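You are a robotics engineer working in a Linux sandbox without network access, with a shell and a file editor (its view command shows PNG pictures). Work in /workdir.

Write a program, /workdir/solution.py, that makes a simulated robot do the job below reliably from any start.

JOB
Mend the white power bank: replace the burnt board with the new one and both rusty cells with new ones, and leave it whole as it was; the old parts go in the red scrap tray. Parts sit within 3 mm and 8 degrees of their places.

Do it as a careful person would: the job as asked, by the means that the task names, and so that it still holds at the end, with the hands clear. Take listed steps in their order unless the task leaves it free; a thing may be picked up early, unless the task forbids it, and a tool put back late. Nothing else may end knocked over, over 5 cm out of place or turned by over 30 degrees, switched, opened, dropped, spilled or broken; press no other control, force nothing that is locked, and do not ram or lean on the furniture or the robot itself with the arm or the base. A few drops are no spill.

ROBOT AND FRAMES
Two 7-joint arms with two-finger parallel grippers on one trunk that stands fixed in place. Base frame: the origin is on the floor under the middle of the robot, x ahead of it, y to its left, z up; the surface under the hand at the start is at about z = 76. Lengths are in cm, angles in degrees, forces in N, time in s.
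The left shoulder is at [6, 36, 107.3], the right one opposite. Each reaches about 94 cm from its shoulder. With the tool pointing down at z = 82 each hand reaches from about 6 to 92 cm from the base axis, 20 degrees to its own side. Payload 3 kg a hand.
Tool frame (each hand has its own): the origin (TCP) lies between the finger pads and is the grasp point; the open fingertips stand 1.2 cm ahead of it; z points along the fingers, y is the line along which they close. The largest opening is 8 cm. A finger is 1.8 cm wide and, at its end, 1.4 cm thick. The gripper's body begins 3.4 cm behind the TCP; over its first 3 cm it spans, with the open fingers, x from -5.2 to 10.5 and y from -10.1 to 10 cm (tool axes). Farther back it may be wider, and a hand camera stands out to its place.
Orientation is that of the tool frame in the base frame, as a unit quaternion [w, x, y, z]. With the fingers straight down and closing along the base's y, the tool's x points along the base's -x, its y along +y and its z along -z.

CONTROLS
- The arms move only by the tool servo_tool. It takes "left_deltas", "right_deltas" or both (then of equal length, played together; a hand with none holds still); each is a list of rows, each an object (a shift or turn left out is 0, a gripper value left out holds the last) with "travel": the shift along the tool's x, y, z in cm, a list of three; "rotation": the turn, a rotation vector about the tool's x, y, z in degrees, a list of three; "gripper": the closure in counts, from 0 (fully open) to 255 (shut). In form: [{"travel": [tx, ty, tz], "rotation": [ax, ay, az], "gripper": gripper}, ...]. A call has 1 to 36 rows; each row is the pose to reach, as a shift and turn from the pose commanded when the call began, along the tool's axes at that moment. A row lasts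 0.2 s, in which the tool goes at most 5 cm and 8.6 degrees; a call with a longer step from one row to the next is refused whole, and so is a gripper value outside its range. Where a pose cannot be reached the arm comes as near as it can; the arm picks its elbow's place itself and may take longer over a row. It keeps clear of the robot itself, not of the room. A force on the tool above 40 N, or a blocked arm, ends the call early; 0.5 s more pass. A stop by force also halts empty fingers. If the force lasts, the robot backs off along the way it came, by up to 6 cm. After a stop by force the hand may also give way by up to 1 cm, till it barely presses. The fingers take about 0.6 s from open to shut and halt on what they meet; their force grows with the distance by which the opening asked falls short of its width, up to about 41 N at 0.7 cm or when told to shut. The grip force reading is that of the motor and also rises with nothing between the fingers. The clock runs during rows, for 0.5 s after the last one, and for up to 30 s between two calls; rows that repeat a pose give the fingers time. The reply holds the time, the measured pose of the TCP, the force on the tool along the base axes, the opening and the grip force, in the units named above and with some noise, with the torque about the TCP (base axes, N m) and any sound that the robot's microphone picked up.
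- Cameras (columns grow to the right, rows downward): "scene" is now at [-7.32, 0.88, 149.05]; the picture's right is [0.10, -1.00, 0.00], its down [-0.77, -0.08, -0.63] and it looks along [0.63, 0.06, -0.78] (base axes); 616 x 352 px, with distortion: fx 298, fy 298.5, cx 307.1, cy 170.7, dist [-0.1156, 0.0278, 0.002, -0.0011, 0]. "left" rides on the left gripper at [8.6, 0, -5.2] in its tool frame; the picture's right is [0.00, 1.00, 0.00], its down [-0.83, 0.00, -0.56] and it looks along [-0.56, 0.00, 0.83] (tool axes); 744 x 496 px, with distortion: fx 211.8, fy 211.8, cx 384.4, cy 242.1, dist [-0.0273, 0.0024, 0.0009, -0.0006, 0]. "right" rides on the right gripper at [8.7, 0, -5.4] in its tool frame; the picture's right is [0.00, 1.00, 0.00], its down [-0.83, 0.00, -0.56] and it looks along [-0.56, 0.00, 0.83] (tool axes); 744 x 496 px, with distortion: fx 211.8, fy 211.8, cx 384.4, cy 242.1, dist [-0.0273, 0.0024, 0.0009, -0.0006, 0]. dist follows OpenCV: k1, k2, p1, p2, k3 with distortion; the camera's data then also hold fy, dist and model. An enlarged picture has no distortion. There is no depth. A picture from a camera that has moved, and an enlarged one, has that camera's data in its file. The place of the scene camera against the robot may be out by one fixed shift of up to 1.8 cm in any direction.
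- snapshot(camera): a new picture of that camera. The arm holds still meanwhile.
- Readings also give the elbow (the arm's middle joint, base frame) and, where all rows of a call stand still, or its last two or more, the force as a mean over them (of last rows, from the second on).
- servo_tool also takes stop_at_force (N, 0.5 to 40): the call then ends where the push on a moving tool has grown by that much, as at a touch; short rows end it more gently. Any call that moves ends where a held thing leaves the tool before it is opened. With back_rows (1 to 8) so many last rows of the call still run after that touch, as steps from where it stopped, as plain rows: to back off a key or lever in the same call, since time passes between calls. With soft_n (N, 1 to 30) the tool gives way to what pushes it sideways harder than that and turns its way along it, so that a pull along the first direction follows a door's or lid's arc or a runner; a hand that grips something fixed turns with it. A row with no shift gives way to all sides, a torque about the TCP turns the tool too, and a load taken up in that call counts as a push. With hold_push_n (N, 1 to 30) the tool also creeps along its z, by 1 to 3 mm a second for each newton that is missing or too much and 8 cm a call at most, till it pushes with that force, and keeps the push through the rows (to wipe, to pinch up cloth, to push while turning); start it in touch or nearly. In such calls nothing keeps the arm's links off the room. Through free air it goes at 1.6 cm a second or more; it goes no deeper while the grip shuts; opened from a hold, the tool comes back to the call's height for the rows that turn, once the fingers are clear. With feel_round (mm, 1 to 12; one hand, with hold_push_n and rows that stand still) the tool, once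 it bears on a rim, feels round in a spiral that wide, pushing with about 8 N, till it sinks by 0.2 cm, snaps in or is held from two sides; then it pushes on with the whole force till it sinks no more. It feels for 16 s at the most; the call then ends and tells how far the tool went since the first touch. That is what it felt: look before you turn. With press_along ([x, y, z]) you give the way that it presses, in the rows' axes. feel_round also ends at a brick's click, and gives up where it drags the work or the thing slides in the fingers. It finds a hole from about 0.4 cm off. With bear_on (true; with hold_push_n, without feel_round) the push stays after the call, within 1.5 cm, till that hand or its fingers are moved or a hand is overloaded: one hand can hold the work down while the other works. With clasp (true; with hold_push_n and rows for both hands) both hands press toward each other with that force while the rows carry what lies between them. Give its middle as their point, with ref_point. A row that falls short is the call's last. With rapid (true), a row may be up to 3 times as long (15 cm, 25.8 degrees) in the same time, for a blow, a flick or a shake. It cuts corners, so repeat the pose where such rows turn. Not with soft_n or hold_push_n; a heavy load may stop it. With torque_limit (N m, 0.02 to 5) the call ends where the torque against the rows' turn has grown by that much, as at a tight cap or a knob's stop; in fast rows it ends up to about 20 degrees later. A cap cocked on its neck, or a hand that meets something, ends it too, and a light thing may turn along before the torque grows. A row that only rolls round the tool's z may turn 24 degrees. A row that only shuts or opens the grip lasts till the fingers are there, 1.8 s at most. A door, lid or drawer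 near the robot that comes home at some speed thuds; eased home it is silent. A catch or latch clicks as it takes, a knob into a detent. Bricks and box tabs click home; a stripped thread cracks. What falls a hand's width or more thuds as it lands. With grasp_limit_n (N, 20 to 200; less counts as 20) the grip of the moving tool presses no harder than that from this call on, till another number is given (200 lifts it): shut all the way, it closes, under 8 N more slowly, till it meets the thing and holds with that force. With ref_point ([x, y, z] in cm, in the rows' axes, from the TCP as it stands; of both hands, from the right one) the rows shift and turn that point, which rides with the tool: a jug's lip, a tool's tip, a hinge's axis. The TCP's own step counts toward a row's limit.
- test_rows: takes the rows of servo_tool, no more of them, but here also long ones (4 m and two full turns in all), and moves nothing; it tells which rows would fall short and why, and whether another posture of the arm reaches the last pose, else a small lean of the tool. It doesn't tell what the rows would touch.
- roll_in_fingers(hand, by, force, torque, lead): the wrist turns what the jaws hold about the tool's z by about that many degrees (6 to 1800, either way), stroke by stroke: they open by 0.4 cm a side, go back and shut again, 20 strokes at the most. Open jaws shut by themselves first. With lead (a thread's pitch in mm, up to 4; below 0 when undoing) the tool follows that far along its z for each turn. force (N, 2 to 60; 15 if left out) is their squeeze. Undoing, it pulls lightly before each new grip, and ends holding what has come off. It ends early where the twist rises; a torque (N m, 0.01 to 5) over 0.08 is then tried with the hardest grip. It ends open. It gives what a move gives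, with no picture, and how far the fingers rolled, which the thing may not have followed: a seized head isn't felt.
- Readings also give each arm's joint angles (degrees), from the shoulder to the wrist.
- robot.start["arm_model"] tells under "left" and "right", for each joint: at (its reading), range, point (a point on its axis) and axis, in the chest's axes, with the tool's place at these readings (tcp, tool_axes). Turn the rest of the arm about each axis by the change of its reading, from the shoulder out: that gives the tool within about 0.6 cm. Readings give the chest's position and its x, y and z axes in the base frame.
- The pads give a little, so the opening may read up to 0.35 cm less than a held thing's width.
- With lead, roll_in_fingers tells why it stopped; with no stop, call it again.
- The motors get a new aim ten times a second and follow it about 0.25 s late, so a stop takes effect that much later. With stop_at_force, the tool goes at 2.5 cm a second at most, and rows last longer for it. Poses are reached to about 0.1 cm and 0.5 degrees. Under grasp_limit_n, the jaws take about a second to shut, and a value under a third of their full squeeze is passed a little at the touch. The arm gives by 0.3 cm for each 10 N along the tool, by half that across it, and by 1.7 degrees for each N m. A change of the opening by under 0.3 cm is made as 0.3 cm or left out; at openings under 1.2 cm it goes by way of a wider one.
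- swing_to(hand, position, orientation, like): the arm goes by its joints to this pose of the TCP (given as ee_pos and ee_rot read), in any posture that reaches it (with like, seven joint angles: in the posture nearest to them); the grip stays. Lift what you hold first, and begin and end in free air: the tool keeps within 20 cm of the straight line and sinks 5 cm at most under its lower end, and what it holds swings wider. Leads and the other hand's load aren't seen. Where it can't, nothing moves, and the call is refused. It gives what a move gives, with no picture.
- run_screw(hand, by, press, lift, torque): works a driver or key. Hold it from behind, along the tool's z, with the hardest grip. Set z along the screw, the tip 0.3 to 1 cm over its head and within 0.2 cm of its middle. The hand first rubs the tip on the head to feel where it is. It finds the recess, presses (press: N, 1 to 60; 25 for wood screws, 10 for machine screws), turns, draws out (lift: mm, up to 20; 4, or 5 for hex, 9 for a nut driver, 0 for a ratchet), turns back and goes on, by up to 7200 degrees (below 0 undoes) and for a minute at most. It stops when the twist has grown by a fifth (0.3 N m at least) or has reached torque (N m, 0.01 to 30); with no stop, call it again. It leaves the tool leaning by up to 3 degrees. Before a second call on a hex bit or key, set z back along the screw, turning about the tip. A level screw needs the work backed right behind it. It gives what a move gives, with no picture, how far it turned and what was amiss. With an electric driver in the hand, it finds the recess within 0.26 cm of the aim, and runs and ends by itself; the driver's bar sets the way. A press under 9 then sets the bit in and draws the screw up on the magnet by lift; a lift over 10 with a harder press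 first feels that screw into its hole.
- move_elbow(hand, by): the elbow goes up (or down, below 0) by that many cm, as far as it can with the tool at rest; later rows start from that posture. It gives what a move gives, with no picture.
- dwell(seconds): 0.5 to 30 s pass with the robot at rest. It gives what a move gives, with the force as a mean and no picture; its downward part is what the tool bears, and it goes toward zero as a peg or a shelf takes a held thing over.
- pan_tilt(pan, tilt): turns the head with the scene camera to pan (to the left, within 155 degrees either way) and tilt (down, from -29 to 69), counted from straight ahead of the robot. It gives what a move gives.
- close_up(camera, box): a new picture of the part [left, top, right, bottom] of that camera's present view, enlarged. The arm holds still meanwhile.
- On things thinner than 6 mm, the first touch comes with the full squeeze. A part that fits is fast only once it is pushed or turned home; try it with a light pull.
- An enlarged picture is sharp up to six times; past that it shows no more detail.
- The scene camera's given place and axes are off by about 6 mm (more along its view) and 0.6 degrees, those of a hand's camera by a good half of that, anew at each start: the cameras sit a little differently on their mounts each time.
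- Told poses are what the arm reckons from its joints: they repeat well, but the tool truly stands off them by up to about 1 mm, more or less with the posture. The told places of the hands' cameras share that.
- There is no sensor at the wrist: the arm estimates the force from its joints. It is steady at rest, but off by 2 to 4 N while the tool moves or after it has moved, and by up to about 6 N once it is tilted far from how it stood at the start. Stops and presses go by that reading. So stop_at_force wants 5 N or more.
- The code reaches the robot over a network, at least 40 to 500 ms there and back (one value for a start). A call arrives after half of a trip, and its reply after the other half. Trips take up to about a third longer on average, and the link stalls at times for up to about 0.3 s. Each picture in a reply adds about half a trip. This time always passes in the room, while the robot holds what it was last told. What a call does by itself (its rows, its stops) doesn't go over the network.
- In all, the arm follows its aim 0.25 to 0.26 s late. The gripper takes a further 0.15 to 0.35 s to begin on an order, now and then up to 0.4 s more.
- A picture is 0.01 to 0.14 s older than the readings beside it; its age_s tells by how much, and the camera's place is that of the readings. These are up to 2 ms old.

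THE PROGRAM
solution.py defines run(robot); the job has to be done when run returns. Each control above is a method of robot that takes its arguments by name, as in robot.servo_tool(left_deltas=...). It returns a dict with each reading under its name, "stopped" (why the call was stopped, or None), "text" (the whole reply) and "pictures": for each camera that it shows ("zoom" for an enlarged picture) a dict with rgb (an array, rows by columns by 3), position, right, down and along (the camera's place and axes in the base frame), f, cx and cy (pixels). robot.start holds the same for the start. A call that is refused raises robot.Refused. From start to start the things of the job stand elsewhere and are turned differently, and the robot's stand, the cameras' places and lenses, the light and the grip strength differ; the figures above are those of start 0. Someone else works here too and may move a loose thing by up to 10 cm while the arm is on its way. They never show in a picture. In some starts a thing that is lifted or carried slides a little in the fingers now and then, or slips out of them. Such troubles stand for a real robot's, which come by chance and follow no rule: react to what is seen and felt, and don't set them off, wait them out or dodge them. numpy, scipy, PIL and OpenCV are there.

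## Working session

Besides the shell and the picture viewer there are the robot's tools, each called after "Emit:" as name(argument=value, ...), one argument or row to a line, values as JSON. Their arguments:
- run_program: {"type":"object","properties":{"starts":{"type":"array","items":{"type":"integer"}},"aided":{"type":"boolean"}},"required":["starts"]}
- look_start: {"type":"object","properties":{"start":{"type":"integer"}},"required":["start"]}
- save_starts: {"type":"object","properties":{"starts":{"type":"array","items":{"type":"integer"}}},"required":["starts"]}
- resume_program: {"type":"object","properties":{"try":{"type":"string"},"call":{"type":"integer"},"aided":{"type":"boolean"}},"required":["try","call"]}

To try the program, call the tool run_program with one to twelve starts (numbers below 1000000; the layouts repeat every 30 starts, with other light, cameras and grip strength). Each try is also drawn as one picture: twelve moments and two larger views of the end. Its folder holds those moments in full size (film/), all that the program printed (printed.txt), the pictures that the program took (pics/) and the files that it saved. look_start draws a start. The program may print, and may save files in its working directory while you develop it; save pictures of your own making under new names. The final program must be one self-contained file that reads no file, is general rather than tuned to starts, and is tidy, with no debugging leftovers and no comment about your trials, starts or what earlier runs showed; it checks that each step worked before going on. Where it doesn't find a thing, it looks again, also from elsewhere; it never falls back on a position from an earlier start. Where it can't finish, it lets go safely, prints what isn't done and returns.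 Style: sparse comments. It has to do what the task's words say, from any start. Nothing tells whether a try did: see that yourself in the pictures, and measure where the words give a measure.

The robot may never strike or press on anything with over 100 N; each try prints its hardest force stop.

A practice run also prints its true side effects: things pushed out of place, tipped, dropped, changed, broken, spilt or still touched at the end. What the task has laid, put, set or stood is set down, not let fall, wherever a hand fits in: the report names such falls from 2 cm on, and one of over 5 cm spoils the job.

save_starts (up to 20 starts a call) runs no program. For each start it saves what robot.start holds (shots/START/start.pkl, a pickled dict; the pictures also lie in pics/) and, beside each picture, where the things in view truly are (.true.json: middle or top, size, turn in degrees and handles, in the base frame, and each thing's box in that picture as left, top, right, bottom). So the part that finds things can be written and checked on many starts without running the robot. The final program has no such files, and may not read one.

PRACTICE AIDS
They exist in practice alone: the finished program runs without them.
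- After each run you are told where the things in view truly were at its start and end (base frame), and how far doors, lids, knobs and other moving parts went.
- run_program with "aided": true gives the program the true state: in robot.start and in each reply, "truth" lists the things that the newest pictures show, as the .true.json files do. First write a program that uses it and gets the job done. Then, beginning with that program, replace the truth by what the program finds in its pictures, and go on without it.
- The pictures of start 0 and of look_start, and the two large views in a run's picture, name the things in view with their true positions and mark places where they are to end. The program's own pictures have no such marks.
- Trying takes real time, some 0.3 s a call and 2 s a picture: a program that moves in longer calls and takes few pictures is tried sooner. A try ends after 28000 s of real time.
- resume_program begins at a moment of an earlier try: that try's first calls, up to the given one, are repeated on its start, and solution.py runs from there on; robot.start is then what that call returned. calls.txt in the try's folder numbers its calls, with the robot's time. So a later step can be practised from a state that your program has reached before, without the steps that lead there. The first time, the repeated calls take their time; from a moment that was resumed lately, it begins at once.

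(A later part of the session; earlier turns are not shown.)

```bash
cd /workdir && cat dev/p4*.py dev/p5*.py
```

```text
# ---------------------------------------------------------------- an arm

def spin_of(T):
    Q = T @ DOWN
    return np.degrees(np.arctan2(Q[..., 1, 0] - Q[..., 0, 1], Q[..., 0, 0] + Q[..., 1, 1]))


def tool_pose(x, y, z, tilt_x=0.0, tilt_y=0.0, spin=0.0):
    return shift(x, y, z) @ turn(tilt_x, tilt_y) @ turn(z=spin) @ DOWN


def row(v):
    return {'travel': v[:3].tolist(), 'rotation': v[3:].tolist()}


class Arm:
    def __init__(self, robot, side):
        self.robot, self.side = robot, side
        self.sign = 1 if side == 'left' else -1
        self.shoulder = np.array([6, 36 * self.sign, 107.3])
        self.middle = -75 * self.sign
        self.rest = tool_pose(42, 48 * self.sign, 107)
        self.read(robot.start)
        self.aim = self.at
        self.lens = robot.start['pictures'][side]
        self.mount = self.told_mount = inv(self.at) @ camera_pose(self.lens)
        self.load = self.grip = self.hold = None

    def read(self, reply):
        w, x, y, z = reply[self.side + '_ee_rot']
        self.at = pose(reply[self.side + '_ee_pos'], Rotation.from_quat([x, y, z, w]).as_matrix())
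        self.width, self.elbow = reply[self.side + '_gripper_width'], reply[self.side + '_elbow']
        self.stopped, self.text = reply.get('stopped'), reply.get('text', '')

    def span(self, T):
        """From shoulder to wrist; the arm is straight at 72."""
        axis = T[..., :3, 2]
        wrist = T[..., :3, 3] - 21 * axis - self.shoulder
        return norm(wrist - 8.8 * unit(wrist - axis * (wrist * axis).sum(-1, keepdims=True)))

    def strain(self, T):
        tilt, spin, span = 180 - lean(T), abs(wrap(spin_of(T) - self.middle)), self.span(T)
        cost = tilt / 15 + (spin / 80) ** 2 + (np.maximum(span - 60, 34 - span).clip(0) / 4) ** 2
        return np.where((tilt < 57) & (spin < 135) & (span < 69), cost, np.inf)

    def within_reach(self, T, span):
        while self.span(T) > span:
            T = pose(0.3 * unit((self.shoulder - T[:3, 3]) * [1, 1, 0])) @ T
        return T

    def stance(self, T):
        """A tool pose as place, tilt from straight down, and spin counted round the wrist's middle."""
        tilt = unit(np.cross([0, 0, -1.0], T[:3, 2])) * (180 - lean(T))
        return np.r_[T[:3, 3], tilt[:2], self.middle + wrap(spin_of(T) - self.middle)]

    def path(self, poses, pace, swivel):
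        stances, path = [self.stance(T) for T in poses], []
        for a, b in zip(stances, stances[1:]):
            d = b - a
            count = int(max(norm(d[:3]) / pace, (norm(d[3:5]) + abs(d[5])) / swivel)) + 1
            path += [tool_pose(*(a + d * k / count)) for k in range(1, count + 1)]
        return path

    def rows(self, path):
        return [row(untwist(inv(self.aim) @ T)) for T in path]

    def servo(self, rows, **options):
        self.read(self.robot.servo_tool(**{self.side + '_deltas': rows}, **options))
        self.aim = self.aim @ twist(np.r_[rows[-1]['travel'], rows[-1]['rotation']])
        if self.stopped or 'hold_push_n' in options or self.miss(self.aim) > 0.8:
            self.aim = self.at
        if self.load:
            self.load.T = self.at @ self.hold

    def miss(self, T):
        v = untwist(inv(self.at) @ T)
        return max(norm(v[:3]), norm(v[3:]) / 8)

    def go(self, *goals, pace=4.5, touch=None):
        """Moves straight through the goals; False if a touch or anything else ended the move early."""
        options = {'stop_at_force': touch} if touch else {}
        path = self.path([self.aim, *goals], pace, 8)
        path += path[-1:] * 2
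        for k in range(0, len(path), 21):
            self.servo(self.rows(path[k:k + 21]), **options)
            if self.stopped or self.miss(path[:k + 21][-1]) > 0.8:
                return False
        return True

    def settle(self, T):
        """The servo skips tiny steps, so each axis that is off steps away and comes back."""
        fine = np.array([0.03, 0.03, 0.15, 0.2, 0.2, 0.25])
        for _ in range(5):
            error = untwist(inv(self.at) @ T)
            wrong = abs(error) > fine
            if not wrong.any():
                break
            away = wrong * -np.sign(error) * np.repeat((0.16, 0.7), 3)
            self.servo([row(away)] * 2 + [row(wrong * (error - 0.7 * error.clip(-fine, fine)))] * 4)

    def reaches(self, *goals):
        rows = self.rows(self.path([self.aim, *goals], 60, 60))
        return 'fall short' not in self.robot.test_rows(**{self.side + '_deltas': rows})['text']

    def jaws(self, width):
        self.servo([{**row(np.zeros(6)), 'gripper': int(round(255 * (1 - width / 8)))}] * 2)

    def close_up(self, box):
        picture = self.robot.close_up(camera=self.side, box=[int(v) for v in box])['pictures']['zoom']
        self.at = pose(self.at[:3, 3], (camera_pose(picture) @ inv(self.told_mount))[:3, :3])
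        return View(picture, self.at @ self.mount, [(fingers(self.width), self.at)])

    def look(self, P, border=12):
        """A picture that just takes in the points P."""
        Q = apply(inv(self.at @ self.mount), P)
        flat = Q[:, :2] / Q[:, 2:].clip(2)
        bend = 1 + self.lens['dist'][0] * (flat ** 2).sum(1, keepdims=True).clip(0, 3)
        u = flat * bend * self.lens['f'] + [self.lens['cx'], self.lens['cy']]
        size = np.array(self.lens['rgb'].shape[1::-1])
        u = u.clip(0, size)
        half = size / 2 * np.clip(((np.ptp(u, axis=0) + 2 * border) / size).max(), 0.18, 1)
        middle = ((u.min(0) + u.max(0)) / 2).clip(half, size - half)
        return self.close_up(np.r_[middle - half, middle + half])

    def overview(self):
        height, width = self.lens['rgb'].shape[:2]
        left = self.lens['cx'] - 0.37 * width
        view = self.close_up([left, 0, left + 0.74 * width, 0.74 * height])
        if self.load:
            view.blockers.append(self.load.body)
        return view

    def find_camera(self):
        """Learns from its own fingers where the camera really sits."""
        seen = []
        for width in (4, 1.4, 8):
            self.jaws(width)
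            view = self.look(apply(self.at, grid((-1, 1), (-width / 2 - 1.5, width / 2 + 1.5), (-1, 1.3))), 25)
            view.blockers = []
            seen.append((view, fingers(self.width)))

        def scene(x):
            return [(view, solids, inv(self.told_mount @ twist(x))) for view, solids in seen]

        fits = [fit(scene, [spread] * 3 + [0.3] * 3) for spread in (0.3, 0.45, 0.6)]
        x, shares = max(fits, key=lambda result: result[1].sum())
        self.mount = self.told_mount @ twist(x)
        return shares.min() > 0.5


# ---------------------------------------------------------------- the bench

class Bench:
    """Maps of the bench seen from above: where it is bare, and how high the clutter stands."""
    STEP, SHAPE = 0.25, (240, 400)
    MARGINS = ((0.3, 0.1, np.inf), (0.8, 0.2, 4), (1.6, 0.3, 1.5))

    def __init__(self, middle):
        self.middle = middle.copy()
        self.corner = middle - self.STEP * np.array(self.SHAPE) / 2
        self.places = self.corner + self.STEP * grid(*map(np.arange, self.SHAPE))
        self.tint = self.bare = None
        self.clutter = np.full(self.SHAPE, -np.inf)

    def cells(self, P):
        return tuple(((P[..., :2] - self.corner) / self.STEP + 0.5).clip(0, np.array(self.SHAPE) - 1).astype(int).T)

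    def widen(self, image, radius):
        size = 2 * int(np.ceil(radius / self.STEP)) + 1
        disc = cv2.getStructuringElement(cv2.MORPH_ELLIPSE, (size, size))
        return cv2.dilate(image.astype(np.float32), disc).astype(image.dtype)

    def distance(self, mask):
        return self.STEP * ndimage.distance_transform_edt(~mask)

    def stack(self, P):
        heights = np.full(self.SHAPE, -np.inf)
        np.maximum.at(heights, self.cells(P), P[:, 2])
        return heights

    def level(self, view, image, z):
        """The image laid on the level plane at height z."""
        lens = np.array([[view.f, 0, view.centre[0]], [0, view.f, view.centre[1]], [0, 0, 1]])
        plane = np.array([[0, self.STEP, self.corner[0]], [self.STEP, 0, self.corner[1]], [0, 0, z], [0, 0, 1]])
        return cv2.warpPerspective(image, lens @ inv(view.T)[:3] @ plane, self.SHAPE[::-1],
                                   flags=cv2.INTER_LINEAR | cv2.WARP_INVERSE_MAP, borderValue=(np.nan,) * 4)

    def relief(self, views):
        """Points where the edges of most pictures meet, each the best one along its lines of sight."""
        greys = [cv2.GaussianBlur(view.mask(brightness), (0, 0), 0.6) for view in views]
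        heights, accord = BENCH + np.arange(-0.6, 16, 0.3), []
        for z in heights:
            total, count = np.zeros((2,) + self.SHAPE, np.float32), np.zeros(self.SHAPE, np.float32)
            for view, grey in zip(views, greys):
                image = self.level(view, grey, z)
                slope = np.array([cv2.Sobel(image, -1, dx, 1 - dx, scale=1 / 8) for dx in (0, 1)])
                slope /= cv2.magnitude(*slope) + 2.5
                count += np.isfinite(slope[0])
                total += cv2.patchNaNs(slope, 0)
            accord.append(cv2.blur(cv2.magnitude(*total) / (count + 5), (3, 3)))
        accord = np.array(accord)
        level, *cell = np.nonzero((accord > 0.3) & (accord == ndimage.maximum_filter1d(accord, 5, 0)))
        P, score = np.c_[self.corner + self.STEP * np.transpose(cell), heights[level]], accord[(level, *cell)]
        wins, seen, through = np.zeros((3, len(P)))
        for view, grey in zip(views, greys):
            u = view.pixels(P)
            pixel = tuple(u.clip(0, view.size - 1).round().astype(int).T[::-1])
            shown = view.inside(u) & np.isfinite(grey[pixel])
            best = np.zeros_like(grey)
            np.maximum.at(best, pixel, score * shown)
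            wins += shown & (score > 0.95 * cv2.dilate(best, np.ones((3, 3)))[pixel])
            seen += shown
            wood = self.wooden(view.mask(warmth), view.mask(greenness))
            through += shown & ndimage.binary_erosion(wood, iterations=3)[pixel]
        P = P[(wins > 0.35 * (seen + 2)) & (through < 1) & (seen > 4)]
        return P[cKDTree(P).query_ball_point(P, 1.0, return_length=True) > 6]

    def wooden(self, warm, greenish):
        return np.hypot(warm - self.tint[0], greenish - self.tint[1]) < 0.6 * norm(self.tint)

    def chart(self, views, things):
        tint = np.ma.median(np.ma.masked_invalid(
            [[self.level(view, view.mask(colour), BENCH) for colour in (warmth, greenness)] for view in views]), 0)
        self.tint = np.ma.median(tint[:, 40:160].reshape(2, -1), 1).filled()
        self.bare = ndimage.binary_opening(self.wooden(*tint.filled(np.nan)), iterations=3)
        on_bench = self.distance(~np.maximum.accumulate(self.bare, axis=0)) > 1.5
        known = np.isfinite(self.stack(np.concatenate([thing.points for thing in things])))
        counts = on_bench & (self.distance(~self.bare) < 0.8) & (self.distance(known) > 0.8)
        self.clutter = np.where(counts, self.stack(self.relief(views)), -np.inf)
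        self.clutter[self.clutter < BENCH + 1] = -np.inf

    def heights(self, P):
        """The heights of the clutter and the points P, grown by each margin."""
        tops = np.maximum(self.clutter, self.stack(P)).clip(0)
        return [(self.widen(tops, wide) + high).clip(BENCH + 0.1) for wide, high, _ in self.MARGINS]

    def crowding(self, heights, P):
        cells = self.cells(P)
        return next((cost for tops, (_, _, cost) in zip(heights, self.MARGINS) if (P[:, 2] < tops[cells]).any()), 0)
```

```bash
cd /workdir && sed -n 1,330p dev/p6_job.py
```

```text
# ---------------------------------------------------------------- the job

SURVEY = ((-7, 30), (4, 24), (-3, 16), (8, 11), (-8, 5), (2, -1))
LIKE, SHARE = 0.95, 0.45
CRUISE = BENCH + 8.7


def upright(T, point):
    """T stood straight about one of its points."""
    return pose(apply(T, point)) @ turn(z=heading(T)) @ pose(-np.asarray(point, float))


def off_bench(G, most):
    """Tool poses raised a little where the fingers would touch the bench."""
    return pose((BENCH + 0.2 - apply(G, TIPS)[..., 2].min(-1, keepdims=True)).clip(0, most) * (0, 0, 1)) @ G


def gripping(T, grip):
    return off_bench(T @ grip.pose, 0.9)


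def squared(hold, grip):
    """The flat pads centre and straighten what they hold."""
    return twist(untwist(hold @ grip.pose) * [1, 0, 1, 0, 1, 0]) @ inv(grip.pose)


def apart(A, B, length, angle):
    v = untwist(inv(A) @ B)
    return norm(v[:3]) > length or norm(v[3:]) > angle


class Job:
    def __init__(self, robot):
        self.robot = robot
        self.arms = [Arm(robot, side) for side in ('right', 'left')]
        self.arm = self.bench = self.old_traces = None
        self.bank = Thing('power bank', BANK, 'mounted', shift())
        self.shell = Thing('shell', SHELL, 'mounted', shift(z=SHELL_SEAT))
        self.burnt = Thing('burnt board', BURNT, 'mounted', shift(z=BOARD_SEAT))
        self.spacer = Thing('spacer', SPACER, 'mounted', shift(z=SPACER_SEAT))
        self.slots = [Thing('cell', CELL, 'mounted', shift(x, 0, CELL_SEAT)) for x in SLOTS]
        self.tray = Thing('scrap tray', TRAY)
        self.cells = [Thing('new cell', CELL) for _ in range(2)]
        self.board = Thing('new board', BOARD, seat=self.burnt.seat)
        self.things = [self.bank, self.shell, self.burnt, self.spacer, *self.slots, self.tray, *self.cells, self.board]
        self.rusty, self.first_views, self.litter = [], [], np.zeros((0, 3))

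    def others(self, *without):
        return [thing for thing in self.things if thing.T is not None and thing not in without]

    def at_bank(self, thing):
        return norm(thing.centre[:2] - self.bank.T[:2, 3]) < 4.5

    def heights(self, *without):
        P = [thing.points for thing in self.others(*without)]
        if self.tray.T is not None:
            P.append(apply(self.tray.T, self.litter))
        return self.bench.heights(np.concatenate(P))

    # ------------------------------------------------------------ moving about

    def use(self, arm):
        for other in self.arms:
            if other is not arm and other.miss(other.rest) > 1:
                self.arm = other
                self.hover(other.rest)
        self.arm = arm

    def hover(self, T, above=0.0):
        """Travels to a place over T, high enough to clear everything on the way."""
        arm = self.arm
        T, lift = raised(T, above), BENCH
        if self.bench:
            P = hand(arm.width)
            if arm.load:
                P = np.r_[P, apply(arm.hold, arm.load.kind.skin)]
            tops = self.heights(arm.load)[-1] + 0.7
            if norm((T - arm.aim)[:2, 3]) > 7:
                tops = tops.clip(CRUISE)
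            for step in [arm.aim, *arm.path([arm.aim, T], 1.5, 8)]:
                Q = apply(step, P)
                lift = max(lift, step[2, 3] + (tops[self.bench.cells(Q)] - Q[:, 2]).max())
        ends = [raised(end, max(0, min(lift, 108) - end[2, 3])) for end in (arm.aim, T)]
        if arm.elbow[2] < 112:
            arm.read(self.robot.move_elbow(hand=arm.side, by=10))
        for end in ends:
            if arm.miss(end) > 0.3 and not arm.go(end):
                self.check_grip()
                if not arm.go(end):
                    raise Trouble(f'the {arm.side} arm is held up')

    def stand_over(self, point, height, spin):
        """Brings the hand to where its camera looks down on the point."""
        T = tool_pose(*point[:2], point[2] + height, spin=spin)
        self.hover(self.arm.within_reach(T @ shift(x=height / 5 - 7.5), 68))

    def ranked(self, arm, poses, costs, P, heights):
        """Yields the cost and number of the tool poses that are free, the cheapest first."""
        costs, waiting = costs + arm.strain(poses), []
        for k in np.argsort(costs)[:np.isfinite(costs).sum()]:
            while waiting and waiting[0][0] <= costs[k]:
                yield heapq.heappop(waiting)
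            cost = costs[k] + self.bench.crowding(heights, apply(poses[k], P))
            if np.isfinite(cost):
                heapq.heappush(waiting, (cost, k))
        yield from sorted(waiting)

    def reachable(self, poses, ranked, before=()):
        """The number of the first of the ranked poses that the arm can get to."""
        failed = []
        for _, k in ranked:
            if all(apart(poses[k], T, 8, 25) for T in failed):
                if self.arm.reaches(*before, raised(poses[k], 10), poses[k]):
                    return k
                failed.append(poses[k])
            if len(failed) == 4:
                break
        return None

    # ------------------------------------------------------------ finding things

    def find_bank(self):
        views = [View(picture) for picture in self.robot.start['pictures'].values()]
        for pan, tilt in ((0, 50), (25, 45), (-25, 45), (0, 62), (None, None)):
            score, self.bank.T = find(BANK, views, grid(np.arange(25., 90), np.arange(-45., 45)), loose=False)
            if score > 0.8:
                return
            if pan is None:
                raise Trouble('the power bank is not to be seen')
            self.use(None)
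            self.robot.pan_tilt(pan=pan, tilt=tilt)
            views = [View(self.robot.snapshot(camera='scene')['pictures']['scene'])]

    def overviews(self, jitter):
        views, middle = [], self.bench.middle if self.bench else self.bank.T[:2, 3]
        for arm in sorted(self.arms, key=lambda arm: arm is not self.arm):
            self.use(arm)
            if not arm.load and arm.width < 7.5:
                arm.jaws(8)
            for k, (dx, dy) in enumerate(SURVEY):
                x, y = middle + [dx + arm.sign, dy * arm.sign] + random.uniform(-jitter, jitter, 2)
                self.hover(arm.within_reach(tool_pose(x, y, 104 + 3 * (k % 2)), 66))
                views.append(arm.overview())
        self.use(next((arm for arm in self.arms if arm.load), self.arm))
        return views

    def masked(self, thing, views):
        """The views without the other things; a part out of the bank can only be where the bench has changed."""
        bodies = [other.body for other in self.others(thing) if other is not self.tray]
        earlier = self.first_views if thing.kind in (SHELL, SPACER, BURNT, RUSTY) else ()
        return [view.without(bodies, earlier) for view in views]

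    def spot(self, thing, views, before):
        places = self.bench.places[::3]
        if thing.kind in (BURNT, RUSTY) and self.tray.T is not None:
            local = apply(inv(self.tray.T), np.c_[places, np.full(len(places), BENCH)])
            places = places[(abs(local[:, :2]) > (7, 5.5)).any(1)]
        score, T = find(thing.kind, self.masked(thing, views), places, thing.kind is not TRAY)
        if score > LIKE:
            turned = before is not None and lean(T) < 45 and T[:3, 0] @ before[:3, 0] < 0
            thing.T = T @ turn(z=180 * turned)
            thing.oriented = thing.kind is not BOARD and not (thing.kind is CELL and lean(T) > 45)

    def survey(self, lost=None):
        """Looks over the whole bench with both hands, and finds the loose things that are not where they were."""
        views, loose = [], [thing for thing in self.things if thing.state == 'loose']
        before = [thing.T for thing in loose]
        for jitter in (0, 4, 0, 7):
            newest = self.overviews(jitter)
            views = views[-len(newest):] + newest
            if not self.bench:
                self.bench, self.first_views = Bench(self.bank.T[:2, 3]), newest
                self.bank.T = find(BANK, views, self.bank.T[:2, 3] + grid((-1, 0, 1), (-1, 0, 1)), loose=False)[1]
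                self.shell.T = self.bank.T @ self.shell.seat
            for thing in loose:
                if thing is lost or thing.T is None or likeness(thing.kind, newest, thing.T[None])[0] < 0.7:
                    thing.T = None
            for thing, T in zip(loose, before):
                if thing.T is None:
                    self.spot(thing, views, T)
            missing = [thing.name for thing in loose if thing.T is None]
            if not missing:
                self.bench.chart(newest, self.others(self.arm.load))
                return
        raise Trouble(f'the {missing[0]} is not to be found')

    def blockers(self, thing):
        return [other.body for other in self.others(thing) if other.state != 'loose']

    def refit(self, thing, views, spread, scales=(1, 2)):
        """Fits a thing's model to the views; False if they do not show it there."""
        best, step = SHARE, None
        for scale in scales:
            T, share = fit_pose(views, thing.kind.solids, thing.T, thing.centre, np.multiply(spread, scale),
                                self.blockers(thing), thing.T)
            if share > best:
                best, step = share + 0.03, T @ inv(thing.T)
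            if best > 0.75:
                break
        for other in self.others():
            if step is not None and (other is thing or thing is self.bank and other.state == 'mounted'):
                other.T = step @ other.T
        return step is not None

    def sight_bank(self, part):
        """Takes the bank's place anew, as this arm in this posture sees it."""
        view = self.arm.look(np.r_[apply(self.bank.T, hoop(5.3, 3.3, (3.2,))), part.points], 5)
        self.check_hold(view)
        if not self.refit(self.bank, [view], (0.1, 0.1, 0.05, 0.1, 0.1, 0.3), (1, 3)):
            raise Lost(self.bank)
        return view

    def overlook_bank(self):
        """A view of the bank from across its row of cells."""
        if not (self.arm and self.arm.load):
            self.use(min(self.arms, key=lambda arm: arm.span(self.bank.T @ shift(z=20) @ DOWN)))
        self.hover(tool_pose(*self.bank.T[:2, 3], 96, spin=heading(self.bank.T) % 180 - 90 + self.arm.middle / 3))
        view = self.arm.look(np.r_[self.bank.points, apply(self.bank.T @ self.shell.seat, SHELL.skin)])
        if not self.refit(self.bank, [view], (0.5, 0.5, 0.1, 0.1, 0.1, 2)):
            raise Trouble('the vice is not to be seen')
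        return view

    def examine(self, thing, grip):
        """Finds a loose thing's exact pose from straight above and from over the grip; returns the views."""
        arm, views = self.arm, []
        for back in (6, 0):
            G = gripping(thing.T, grip)
            self.hover(arm.within_reach(pose(-back * G[:3, 0] * [1, 1, 0]) @ raised(G, 4), 69))
            views.append(arm.look(thing.points, 25))
            if not self.refit(thing, views, (0.4, 0.4, 0.4, 4, 4, 4), (1, 0.5, 1, 2)):
                raise Lost(thing)
        return views

    def choices(self, thing):
        """The poses of a thing that look alike and count alike."""
        T = thing.T
        if thing.kind.spins is ROUND and lean(T) > 45:
            T = T @ turn(z=np.degrees(np.arctan2(T[2, 1], T[2, 0])))
        if thing.state == 'mounted':
            return T @ np.array([turn(z=spin) for spin in thing.kind.spins if spin % 180 == 0])
        return T @ np.array([turn(z=spin) for spin in thing.kind.spins])

    def orient(self, thing):
        """Finds out which end is which: a board by its traces, a lying cell by its button."""
        poses = self.choices(thing)
        options = [(cost, arm, grip, T) for arm in self.arms for grip in thing.kind.grips
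                   for cost, T in zip(arm.strain(gripping(poses, grip)) + 2 * grip.cost, poses)]
        _, arm, grip, thing.T = min(options, key=lambda option: option[0])
        self.use(arm)
        views = self.examine(thing, grip)
        if thing.kind is BOARD:
            if agreement(self.old_traces, traces(views[0], thing.T)) < 0:
                thing.T = thing.T @ turn(z=180)
        elif not self.button_up(thing, views[1]):
            thing.T = thing.T @ shift(z=6.39) @ turn(y=180)
        thing.oriented = True

    def button_up(self, thing, view):
        near = apply(inv(thing.T), view.T[:3, 3])[2] > 3.2
        ring = shade([view], green, apply(thing.T, hoop(0.6, 0.6, (6.39 * near,)))[None]).mean()
        return (ring > 0.5) == near

    def check_tray(self):
        """Maps what lies in the tray; returns by how many square centimetres that has grown."""
        self.stand_over(self.tray.centre, 14, self.arm.stance(self.arm.aim)[5])
        view = self.arm.look(self.tray.points, 20)
        if not self.refit(self.tray, [view], (0.5, 0.5, 0.05, 0.1, 0.1, 2)):
            raise Lost(self.tray)
        P = grid(np.arange(-25, 26) / 4, np.arange(-19, 20) / 4, (TRAY_FLOOR + 0.8,))
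        floor = view.read(view.mask(redness), apply(self.tray.T, P).reshape(51, 39, 3))
        taken = floor < 0.3 * np.nanpercentile(floor, 70)
        before, self.litter = len(self.litter), P[ndimage.binary_opening(taken, np.ones((3, 3))).ravel()] + (0, 0, 1.1)
        return (len(self.litter) - before) / 16

    # ------------------------------------------------------------ places to put things

    def spots(self, thing, rest=UPRIGHT):
        """Bare places on the bench, away from the work that is still to be done."""
        bench, middle = self.bench, self.bank.T[:2, 3]
        tops = self.heights(thing)[-1]
        room = bench.distance(~ndimage.binary_closing(bench.bare, iterations=5) | (tops > BENCH + 0.5))
        tall = bench.distance(tops > BENCH + 4)
        v = grid(middle[0] + np.arange(-20, 12, 2), middle[1] + np.arange(-36, 37, 2), (0,), (0,), (0,), range(0, 360, 30))
        poses = resting(thing.kind, rest, v)
        cells = bench.cells(apply(poses, thing.kind.skin[::7]))
        room, tall = room[cells].min(0), tall[cells].min(0)
        costs = norm(v[:, :2] - middle) / 20 + (4 - room).clip(0) / 2 + (9 - tall).clip(0) / 3
        for other in self.others(thing):
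            if other.state == 'loose':
                costs += ((20 if other is self.tray else 16) - norm(v[:, :2] - other.centre[:2])).clip(0) / 3
        if rest is LYING or thing.kind.spins is not ROUND:
            costs += (wrap(v[:, 5] - (180 if rest is LYING else heading(self.bank.T))) / 60) ** 2
        return poses[room > 1.2], costs[room > 1.2]

    def scrap_spots(self, thing):
        """Places in the tray, best along a wall; a cell may be let go with one end a little raised."""
        rests, headings = [(UPRIGHT, 0)], range(0, 360, 90)
        if thing.kind is RUSTY:
            rests = [(turn(y=side * (90 - slope)), slope / 10) for side in (-1, 1) for slope in (0, 12, 22, 30)]
            headings = range(0, 360, 15)
        v = grid(np.arange(-4.9, 5, 0.7), np.arange(-3.4, 3.5, 0.85), (TRAY_FLOOR,), (0,), (0,), headings)
        tray = shift(*self.tray.T[:2, 3]) @ turn(z=heading(self.tray.T))
        gaps = self.bench.distance(np.isfinite(self.bench.stack(apply(self.tray.T, self.litter))))
        poses, costs = [], []
        for rest, cost in rests:
            T = resting(thing.kind, rest, v)
            P = apply(T, thing.kind.skin[::5])
            inside = (abs(P[..., :2]) < (6, 4.5)).all((1, 2))
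            T, P = tray @ T[inside], P[inside]
            gap = gaps[self.bench.cells(apply(tray, P))].min(0)
            T[gap < 0.3, 2, 3] += 1.9
            poses.append(T)
            costs.append(cost + 1.5 * (3.5 - norm(P[..., :2]).min(1)).clip(0) + 3 * (1.2 - gap).clip(0) + 12 * (gap < 0.3))
        return np.concatenate(poses), np.concatenate(costs)

    def seats(self, thing):
        poses = [self.bank.T @ thing.seat @ turn(z=spin) for spin in thing.kind.spins if spin % 180 == 0]
        return np.array(poses), np.zeros(len(poses))

    # ------------------------------------------------------------ picking up

    def plan(self, thing, goals):
        """The best arm and grip for taking a thing to one of the goals."""
        spun, (poses, costs), heights = self.choices(thing), goals(thing), self.heights(thing)
        seating, options = goals == self.seats, []
        for arm, grip in itertools.product(self.arms, thing.kind.grips):
            if seating and not grip.exact or thing.state == 'mounted' and grip in WAIST_GRIPS:
                continue
```

```bash
cd /workdir && sed -n 330,660p dev/p6_job.py; cat dev/dbg.py
```

```text
                continue
            takes = gripping(spun, grip)
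            take = list(self.ranked(arm, takes, 0, PALM if self.at_bank(thing) else grip.hand, heights))
            if take:
                puts = off_bench(poses @ inv(spun[take[0][1]]) @ takes[take[0][1]], 0.3)
                put = list(itertools.islice(self.ranked(arm, puts, costs, PALM if seating else grip.hand, heights), 40))
                if put:
                    cost = grip.cost + take[0][0] + put[0][0] + 0.5 * (arm is not self.arm)
                    options.append((cost, arm, grip, takes, take, puts, put))
        for _, arm, grip, takes, take, puts, put in sorted(options, key=lambda option: option[0])[:8]:
            self.use(arm)
            k = self.reachable(takes, take)
            if k is not None and self.reachable(puts, put, [raised(takes[k], 10)]) is not None:
                thing.T = spun[k]
                return grip
        return None

    def pick(self, thing, grip):
        arm = self.arm
        arm.jaws(grip.opening)
        if thing.state == 'mounted':
            self.hover(gripping(thing.T, grip), 4)
            self.sight_bank(thing)
        else:
            self.examine(thing, grip)
        if lean(thing.T) < 2.5:
            thing.T = upright(thing.T, grip.pose[:3, 3])
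        G = gripping(thing.T, grip)
        self.hover(G, 4)
        if not arm.go(G, touch=7) and not arm.go(G, pace=0.2, touch=7):
            arm.go(raised(G, 4), pace=1)
            raise Lost(thing)
        if arm.miss(G) > 0.12:
            arm.settle(G)
        arm.jaws(0)
        if abs(arm.width - grip.width) > 0.1 + 0.08 * grip.width:
            arm.jaws(grip.opening)
            arm.go(raised(G, 4), pace=1)
            raise Lost(thing)
        arm.hold = squared(inv(arm.at) @ thing.T, grip)
        arm.load, arm.grip, thing.state = thing, grip, 'held'
        arm.go(raised(arm.aim, 1 + thing.kind.entry if self.at_bank(thing) else 1.5), pace=0.5)
        self.check_grip()

    def check_grip(self):
        arm = self.arm
        if arm.load and arm.width < arm.grip.width / 2:
            raise Lost(self.let_go())

    def check_hold(self, view):
        """Measures how the load, if there is one, sits in the fingers; True if it has not moved there."""
        arm, thing, before = self.arm, self.arm.load, self.arm.hold
        if not thing:
            return True
        self.check_grip()
        T = arm.at @ squared(before, arm.grip)
        fits = [fit_pose([view], thing.kind.solids, T, arm.at[:3, 3], spread, self.blockers(thing), arm.at)
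                for spread in ((0.05, 0.03, 0.05, 0.2, 0.5, 0.3), (0.4, 0.03, 0.5, 0.2, 6, 0.3))]
        T, share = fits[int(fits[1][1] > fits[0][1] + 0.08)]
        if share > SHARE:
            thing.T, arm.hold = T, inv(arm.at) @ T
        return not apart(inv(before), inv(arm.hold), 0.3, 3)

    def let_go(self):
        arm, thing = self.arm, self.arm.load
        arm.load, thing.state = None, 'loose'
        arm.jaws(arm.grip.opening)
        return thing

    def take(self, thing, goals):
        """Picks a thing up; one that cannot be taken as the goal needs it is laid somewhere better instead."""
        if self.arm.load is thing:
            return True
        if not thing.oriented:
            self.orient(thing)
        for target in [goals] + [functools.partial(self.spots, rest=rest) for rest in thing.kind.rests]:
            grip = self.plan(thing, target)
            if grip:
                self.pick(thing, grip)
                if target is not goals:
                    self.lay(thing, target)
                return target is goals
        raise Trouble(f'there is no way to take the {thing.name}')

    # ------------------------------------------------------------ putting down

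    def choose(self, thing, goals):
        arm = self.arm
        poses, costs = goals(thing)
        puts, P = off_bench(poses @ inv(arm.hold), 0.5), PALM if goals == self.seats else arm.grip.hand
        k = self.reachable(puts, self.ranked(arm, puts, costs, P, self.heights(thing)))
        return None if k is None else poses[k]

    def lower(self, G, slow):
        """Goes down till the load touches; returns how far over G that was."""
        arm = self.arm
        there = raised(arm.aim, G[2, 3] - arm.at[2, 3])
        if arm.at[2, 3] < G[2, 3] + slow or arm.go(raised(there, slow), touch=7):
            arm.go(raised(there, -0.4), pace=0.1, touch=6)
        self.check_grip()
        return arm.at[2, 3] - G[2, 3]

    def lay(self, thing, goals):
        arm, scrapping = self.arm, goals == self.scrap_spots
        self.hover(arm.aim)
        self.check_hold(arm.look(thing.points, 25))
        for _ in range(4):
            goal = self.choose(thing, goals)
            if goal is None:
                return False
            self.hover(goal @ inv(arm.hold), 3)
            if scrapping:
                before, view = self.tray.T, arm.look(self.tray.points, 20)
                if not self.refit(self.tray, [view], (0.2, 0.2, 0.05, 0.1, 0.1, 1)) or apart(before, self.tray.T, 0.4, 2):
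                    self.check_tray()
                    continue
            if not self.check_hold(arm.look(thing.points, 25)):
                continue
            G = goal @ inv(arm.hold)
            arm.go(raised(G, arm.at[2, 3] - G[2, 3]))
            if self.lower(G, 0.6) < 0.5:
                self.let_go()
                arm.go(raised(arm.aim, 4), pace=1)
                if scrapping:
                    self.write_off(thing)
                elif not self.refit(thing, [arm.look(thing.points, 25)], (0.2, 0.2, 0.1, 1, 1, 2)):
                    raise Lost(thing)
                return True
            arm.go(raised(arm.aim, 3), pace=1)
            self.survey()
        return False

    def write_off(self, thing):
        T, thing.T, thing.state = thing.T, None, 'scrapped'
        if self.check_tray() < 3:
            thing.T, thing.state = T, 'loose'
            raise Lost(thing)

    def seat(self, thing):
        """Lowers a held part into its seat in the bank."""
        arm, entry = self.arm, thing.kind.entry
        goal = self.choose(thing, self.seats)
        if goal is None:
            self.lay(thing, self.spots)
            return False
        seat = inv(self.bank.T) @ goal
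        self.hover(goal @ inv(arm.hold), entry + 1)
        self.check_hold(arm.look(thing.points, 25))
        for height in (entry + 0.9, entry + 0.6):
            G = raised(goal, height) @ inv(arm.hold)
            arm.go(raised(G, arm.at[2, 3] - G[2, 3]))
            arm.go(G, touch=7)
            view = self.sight_bank(thing)
            goal = self.bank.T @ seat
            if thing is self.board:
                self.refit(self.spacer, [view], (0.06, 0.06, 0.02, 0.2, 0.2, 0.4))
            if thing in (self.board, self.shell):
                goal[:2] = upright(self.spacer.T, (0, 0, 0.9))[:2]
        G = goal @ inv(arm.hold)
        arm.settle(raised(G, arm.at[2, 3] - G[2, 3]))
        slack = 0.5 if thing is self.shell else 0.2
        if self.lower(G, entry + 0.3) > slack:
            arm.servo([row(np.zeros(6))] * 3, hold_push_n=10, feel_round=3)
            self.check_grip()
        if arm.at[2, 3] - G[2, 3] > slack:
            arm.go(raised(G, entry + 1), pace=0.5)
            return False
        self.let_go()
        thing.state = 'mounted'
        arm.go(raised(arm.aim, 4), pace=1)
        if not self.seated(thing, self.sight_bank(thing)):
            raise Lost(thing)
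        return True

    def seated(self, thing, view):
        """Whether the view shows the part in its seat."""
        before = thing.T
        thing.T = seat = min(self.seats(thing)[0], key=lambda T: norm(untwist(inv(T) @ before)))
        colour, core, _ = thing.kind.probes[0]
        top = apply(seat, core[core[:, 2] == core[:, 2].max()])
        there = shade([view], colour, top[None]).mean() > 0.3 and self.refit(thing, [view], (0.1, 0.1, 0.06, 0.5, 0.5, 1))
        thing.state = 'mounted' if there and not apart(seat, thing.T, 0.3, 4) else 'loose'
        if not there:
            thing.T = before
        return thing.state == 'mounted'

    # ------------------------------------------------------------ the steps

    def recover(self, thing):
        """Looks for a thing in its seat, in the tray if it is scrap, and then all over the bench."""
        if thing is self.bank or self.at_bank(thing):
            view = self.overlook_bank()
            if thing is self.bank or thing.seat is not None and self.seated(thing, view):
                return
        if thing.kind in (BURNT, RUSTY) and self.check_tray() >= 3:
            thing.state, thing.T = 'scrapped', None
        else:
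            self.survey(thing)

    def persist(self, what, attempt):
        lost = []
        for _ in range(8):
            try:
                while lost:
                    self.recover(lost[-1])
                    lost.pop()
                if attempt():
                    return
            except Lost as error:
                lost += [thing for thing in error.args if thing not in lost]
        raise Trouble(f'{what} went wrong again and again')

    def park(self, thing):
        self.persist(f'taking off the {thing.name}', lambda: thing.state == 'loose' and not self.at_bank(thing)
                     or self.take(thing, self.spots) and self.lay(thing, self.spots))

    def scrap(self, thing):
        def attempt():
            if thing.state != 'scrapped' and self.take(thing, self.scrap_spots) and not self.lay(thing, self.scrap_spots):
                self.lay(thing, self.spots)
            return thing.state == 'scrapped'

        self.persist(f'scrapping the {thing.name}', attempt)

    def mount(self, thing):
        self.persist(f'fitting the {thing.name}', lambda: thing.state == 'mounted'
                     or self.take(thing, self.seats) and self.seat(thing))

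    def prepare(self):
        for arm in self.arms:
            if not any(arm.find_camera() for _ in range(2)):
                raise Trouble(f'the {arm.side} camera does not show the fingers')
        self.find_bank()
        self.survey()
        self.persist('looking into the tray', lambda: self.check_tray() is not None)
        self.overlook_bank()
        for thing in self.things:
            if thing.state == 'mounted':
                thing.T = self.bank.T @ thing.seat

    def study_board(self):
        self.stand_over(self.burnt.centre, 4, heading(self.bank.T) % 180 - 90)
        views = [self.arm.look(self.burnt.points, 25)]
        if not self.refit(self.burnt, views, (0.15, 0.15, 0.05, 0.3, 0.3, 1)):
            raise Trouble('the burnt board is not to be seen')
        self.old_traces = traces(views[0], self.burnt.T)

    def sort_cells(self):
        views = []
        for spin in (0, self.arm.middle / 3, self.arm.middle):
            self.stand_over(apply(self.bank.T, (0, 0, 9.2)), 8, spin)
            views.append(self.arm.look(np.concatenate([cell.points for cell in self.slots]), 20))
            fresh = [shade(views, green, apply(cell.T, hoop(0.62, 0.62, (6.39,)))[None]).mean() for cell in self.slots]
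            order = np.argsort(fresh)
            if fresh[order[2]] > fresh[order[1]] + 0.4:
                self.rusty = [self.slots[k] for k in sorted(order[:2])]
                for old, new in zip(self.rusty, self.cells):
                    old.name, old.kind, new.seat = 'rusty cell', RUSTY, old.seat
                return
        raise Trouble('the rusty cells cannot be told from the good ones')

    def press_shell(self):
        arm = self.arm
        arm.jaws(0)
        for force in (25, 30):
            top = tool_pose(*apply(self.bank.T, (0, 0, SHELL_SEAT + 7.69 + 1.22)), spin=arm.stance(arm.aim)[5])
            self.hover(top, 2)
            self.lower(top, 1)
            arm.servo([row(np.zeros(6))] * 10, hold_push_n=force)
            snapped, proud = 'snap' in arm.text, arm.at[2, 3] - top[2, 3]
            arm.go(raised(top, 4), pace=1)
            if snapped:
                return
        if proud > 0.15:
            raise Trouble('the shell does not snap home')

    def steps(self):
        return [('finding the parts', self.prepare),
                ('taking the shell off', lambda: self.park(self.shell)),
                ('looking at the burnt board', self.study_board),
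                ('scrapping the burnt board', lambda: self.scrap(self.burnt)),
                ('taking the spacer off', lambda: self.park(self.spacer)),
                ('finding the rusty cells', self.sort_cells),
                ('scrapping the first rusty cell', lambda: self.scrap(self.rusty[0])),
                ('scrapping the second rusty cell', lambda: self.scrap(self.rusty[1])),
                ('fitting the first new cell', lambda: self.mount(self.cells[0])),
                ('fitting the second new cell', lambda: self.mount(self.cells[1])),
                ('putting the spacer back', lambda: self.mount(self.spacer)),
                ('fitting the new board', lambda: self.mount(self.board)),
                ('putting the shell back', lambda: self.mount(self.shell)),
                ('pressing the shell home', self.press_shell),
                ('clearing the hands', lambda: self.use(None))]

    def give_up(self):
        """Sets down what a hand holds and takes both hands clear."""
        problems = (Trouble, Lost, self.robot.Refused)
        for arm in self.arms:
            self.arm = arm
            with contextlib.suppress(*problems):
                if arm.load and not self.lay(arm.load, self.spots):
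                    self.lay(arm.load, functools.partial(self.spots, rest=arm.load.kind.rests[-1]))
            with contextlib.suppress(*problems):
                if arm.load:
                    self.lower(raised(arm.at, BENCH - arm.load.points[:, 2].min()), 1)
                    self.let_go()
        with contextlib.suppress(*problems):
            self.use(None)


def run(robot):
    job = Job(robot)
    steps = job.steps()
    for done, (_, step) in enumerate(steps):
        try:
            step()
        except (Trouble, robot.Refused) as problem:
            job.give_up()
            print(f'Stopped: {problem}. Not done: ' + ', '.join(name for name, _ in steps[done:-1]) + '.')
            return
    print('The power bank is mended and the old parts are in the scrap tray.')


# ================================================================ development wrapper
import pickle, time, os, traceback, glob
np.set_printoptions(precision=2, suppress=True, linewidth=220)
_S = {'n': 0, 'f': None, 't': 0, 'calls': 0, 'truth': {}, 't0': time.time()}
def LOG(*a):
    print(f"[{_S['calls']} {_S['t']:.0f}s]", *a, file=_S['f'], flush=True)
class _Robot:
    def __init__(self, r): self.r = r; self.start = r.start; self.Refused = r.Refused
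    def __getattr__(self, k):
        f = getattr(self.r, k)
        def g(**kw):
            out = f(**kw); _S['calls'] += 1; _S['t'] = out.get('t', _S['t'])
            txt = out.get('text', '')
            heard = [l for l in txt.split('\n') if 'heard' in l or 'feel' in l or 'felt' in l]
            opts = {a: b for a, b in kw.items() if 'deltas' not in a}
            if k != 'test_rows' and (out.get('stopped') or heard or 'hold_push_n' in kw or k == 'move_elbow'):
                side = 'left' if 'left_deltas' in kw or kw.get('hand') == 'left' else 'right'
                LOG('   ', k, opts, 'STOP:', out.get('stopped'), heard, out.get(side + '_ee_pos'), 'F', out.get(side + '_force'), 'w', out.get(side + '_gripper_width'))
            if k == 'test_rows' and 'fall short' in txt: LOG('    test_rows:', txt[:230].replace('\n', ' '))
            for s in ('left', 'right'):
                if s + '_elbow' in out and out[s + '_elbow'][2] < 112: LOG('    low elbow', s, out[s + '_elbow'])
            if 'truth' in out: _S['truth'] = out['truth']
            return out
        return g
def _draw(v, solids, T, blockers, text):
    im = v.rgb[:, :, ::-1].copy()
    P, _ = rims(v, solids, inv(v.T) @ T, blockers)
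    for u in v.pixels(apply(T, P)): cv2.circle(im, (int(u[0] * 16), int(u[1] * 16)), 12, (255, 0, 255), -1, cv2.LINE_AA, 4)
    cv2.putText(im, text, (4, 14), 0, 0.5, (0, 255, 255), 1)
    return im
_fit_pose = fit_pose
def fit_pose(views, solids, T, centre, spread, blockers=(), axes=np.eye(4)):
    T1, share = _fit_pose(views, solids, T, centre, spread, blockers, axes)
    F = pose(centre, axes[:3, :3]); _S['n'] += 1
    name = next((n for n, k in globals().items() if isinstance(k, Kind) and k.solids is solids), '?')
    LOG(f"    fit{_S['n']:03d} {name} v{len(views)} sp{spread[0]:.2f} share {share:.2f} d", untwist(inv(F) @ T1 @ inv(T) @ F), 'at', T1[:3, 3], f'h{heading(T1):.1f} l{lean(T1):.1f}')
    cv2.imwrite(f"fit{_S['n']:03d}.jpg", _draw(views[-1], solids, T1, blockers, f"{_S['n']} {name} {share:.2f}"), [1, 80])
    pickle.dump(([_pack(v) for v in views], name, T, centre, spread, [(_name(s), t) for s, t in blockers], axes, T1), open(f"fit{_S['n']:03d}.pkl", 'wb'))
    return T1, share
def _name(solids):
    return next((n for n, k in globals().items() if isinstance(k, Kind) and k.solids is solids), None) or -2 * solids[0].corners[:, 1].max()
def _pack(v):
    return dict(jpg=cv2.imencode('.jpg', v.rgb, [1, 97])[1], f=v.f, cx=v.centre[0], cy=v.centre[1], T=v.T, blockers=[(_name(s), t) for s, t in v.blockers])
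_find = find
def find(kind, views, places, loose=True):
    sc, T = _find(kind, views, places, loose)
    LOG('    find', next(n for n, k in globals().items() if k is kind), f'{sc:.2f}', None if T is None else (apply(T, kind.middle), f'h{heading(T):.0f} l{lean(T):.0f}'))
    return sc, T
def _wrap(cls, name, before=None, after=None):
    f = getattr(cls, name)
    def g(self, *a, **k):
        if before: before(self, *a, **k)
        try: r = f(self, *a, **k)
        except Lost as e:
            if not getattr(e, 'logged', 0): e.logged = 1; LOG('  LOST', e.args[0].name, 'in', name, 'line', traceback.extract_tb(e.__traceback__)[-1].lineno)
            raise
        if after: after(self, r, *a, **k)
        return r
    setattr(cls, name, g)
def _gd(g): return None if g is None else (untwist(inv(DOWN) @ g.pose)[[0, 2, 4, 5]], g.width)
def _survey_saved(self, views, things):
    _S['sv'] = _S.get('sv', 0) + 1
    pickle.dump(([_pack(v) for v in views], self.corner, [(t.name, _name(t.kind.solids), t.T, t.state) for t in things]), open(f"survey{_S['sv']}.pkl", 'wb'))
_wrap(Bench, 'chart', _survey_saved)
_wrap(Job, 'plan', after=lambda s, r, t, *a: LOG('  plan', t.name, s.arm.side, _gd(r), None if r is None else s.arm.stance(gripping(t.T, r))))
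_wrap(Job, 'choose', after=lambda s, r, t, *a: LOG('  choose', None if r is None else (s.arm.stance(r @ inv(s.arm.hold)), f'lean {lean(r):.0f}')))
_wrap(Job, 'pick', after=lambda s, r, t, g: LOG('  picked', t.name, 'w', s.arm.width, 'hold', untwist(s.arm.hold @ g.pose)))
_wrap(Job, 'lower', after=lambda s, r, G, *a: LOG(f'  lower short {r:.2f}', untwist(inv(G) @ s.arm.at)))
_wrap(Job, 'check_hold', after=lambda s, r, v: s.arm.load and LOG('  hold', r, untwist(s.arm.hold @ s.arm.grip.pose), 'w', s.arm.width))
_wrap(Arm, 'settle', after=lambda s, r, T: LOG('  settled', untwist(inv(T) @ s.at)))
_wrap(Arm, 'find_camera', after=lambda s, r: LOG('  camera', r, untwist(inv(s.told_mount) @ s.mount)))
for _n in ('seat', 'lay', 'examine', 'hover', 'sight_bank'): _wrap(Job, _n)
_wrap(Job, 'check_tray', after=lambda s, r: LOG(f'  tray grown {r:.1f} total {len(s.litter) / 16:.1f}'))
_wrap(Job, 'seated', after=lambda s, r, t, v: LOG('  seated', r, untwist(inv(s.bank.T @ t.seat) @ t.T)))
_wrap(Job, 'recover', lambda s, t: LOG('  RECOVER', t.name, t.state))
_wrap(Job, 'sort_cells', after=lambda s, r: LOG('  rusty', [s.slots.index(c) for c in s.rusty]))
_wrap(Job, 'button_up', after=lambda s, r, t, v: LOG('  button_up', r, apply(inv(t.T), v.T[:3, 3])))
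_agreement = agreement
def agreement(a, b):
    r = _agreement(a, b); LOG(f'  traces agree {r:.2f}'); return r
_likeness = likeness
def likeness(kind, views, poses):
    r = _likeness(kind, views, poses)
    if len(poses) == 1: LOG('    likeness', next(n for n, k in globals().items() if k is kind), r)
    return r
def _state(job):
    kinds = {k: n for n, k in globals().items() if isinstance(k, Kind)}
    return dict(things=[{**t.__dict__, 'kind': kinds[t.kind]} for t in job.things], bench=job.bench and job.bench.__dict__, rusty=[job.slots.index(c) for c in job.rusty], first=[_pack(v) for v in job.first_views], litter=job.litter, traces=job.old_traces,
                arm=job.arm and job.arm.side, arms=[(a.mount, a.told_mount, a.aim, {**a.lens, 'rgb': np.zeros(a.lens['rgb'].shape[:2], bool)}) for a in job.arms], calls=_S['calls'])
def _restore(job, st):
    for t, d in zip(job.things, st['things']): t.__dict__.update(d); t.kind = globals()[d['kind']]
    job.bench = Bench.__new__(Bench); job.bench.__dict__.update(st['bench']); job.rusty = [job.slots[k] for k in st['rusty']]; job.litter, job.old_traces = st['litter'], st['traces']
    job.first_views = [View({**p, 'rgb': cv2.imdecode(p['jpg'], 1)}, p['T'], [(fingers(n), t) for n, t in p['blockers']]) for p in st['first']]
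    for a, (m, tm, aim, lens) in zip(job.arms, st['arms']):
        a.mount, a.told_mount, a.aim, a.lens = m, tm, aim, lens
        if a.side == st['arm']: job.arm = a
    _S['calls'] = st['calls']
_steps = Job.steps
def _logged_steps(job):
    first = 0
    if RESUME:
        first = RESUME[1]; _restore(job, pickle.load(open(f'/workdir/runs/{RESUME[0]}/state{first:02d}.pkl', 'rb')))
    def step(k, name, f):
        def g():
            LOG(f'STEP {k} {name}  (real {time.time() - _S["t0"]:.0f}s)')
            if k: pickle.dump(_state(job), open(f'state{k:02d}.pkl', 'wb'))
            try: f()
            except BaseException: LOG(traceback.format_exc()); raise
        return g
    return [(name, step(k, name, f)) for k, (name, f) in enumerate(_steps(job)) if first <= k <= LAST or k == len(_steps(job)) - 1]
Job.steps = _logged_steps
_run = run
def run(robot):
    _S['f'] = open('log.txt', 'w'); r = _Robot(robot)
    if RESUME: r.start = {**robot.start, 'pictures': {s: robot.snapshot(camera=s)['pictures'][s] for s in ('left', 'right')}}
    try: _run(r)
    except Exception as e: print('EXC', repr(e)); LOG(traceback.format_exc())
    LOG('END')
```

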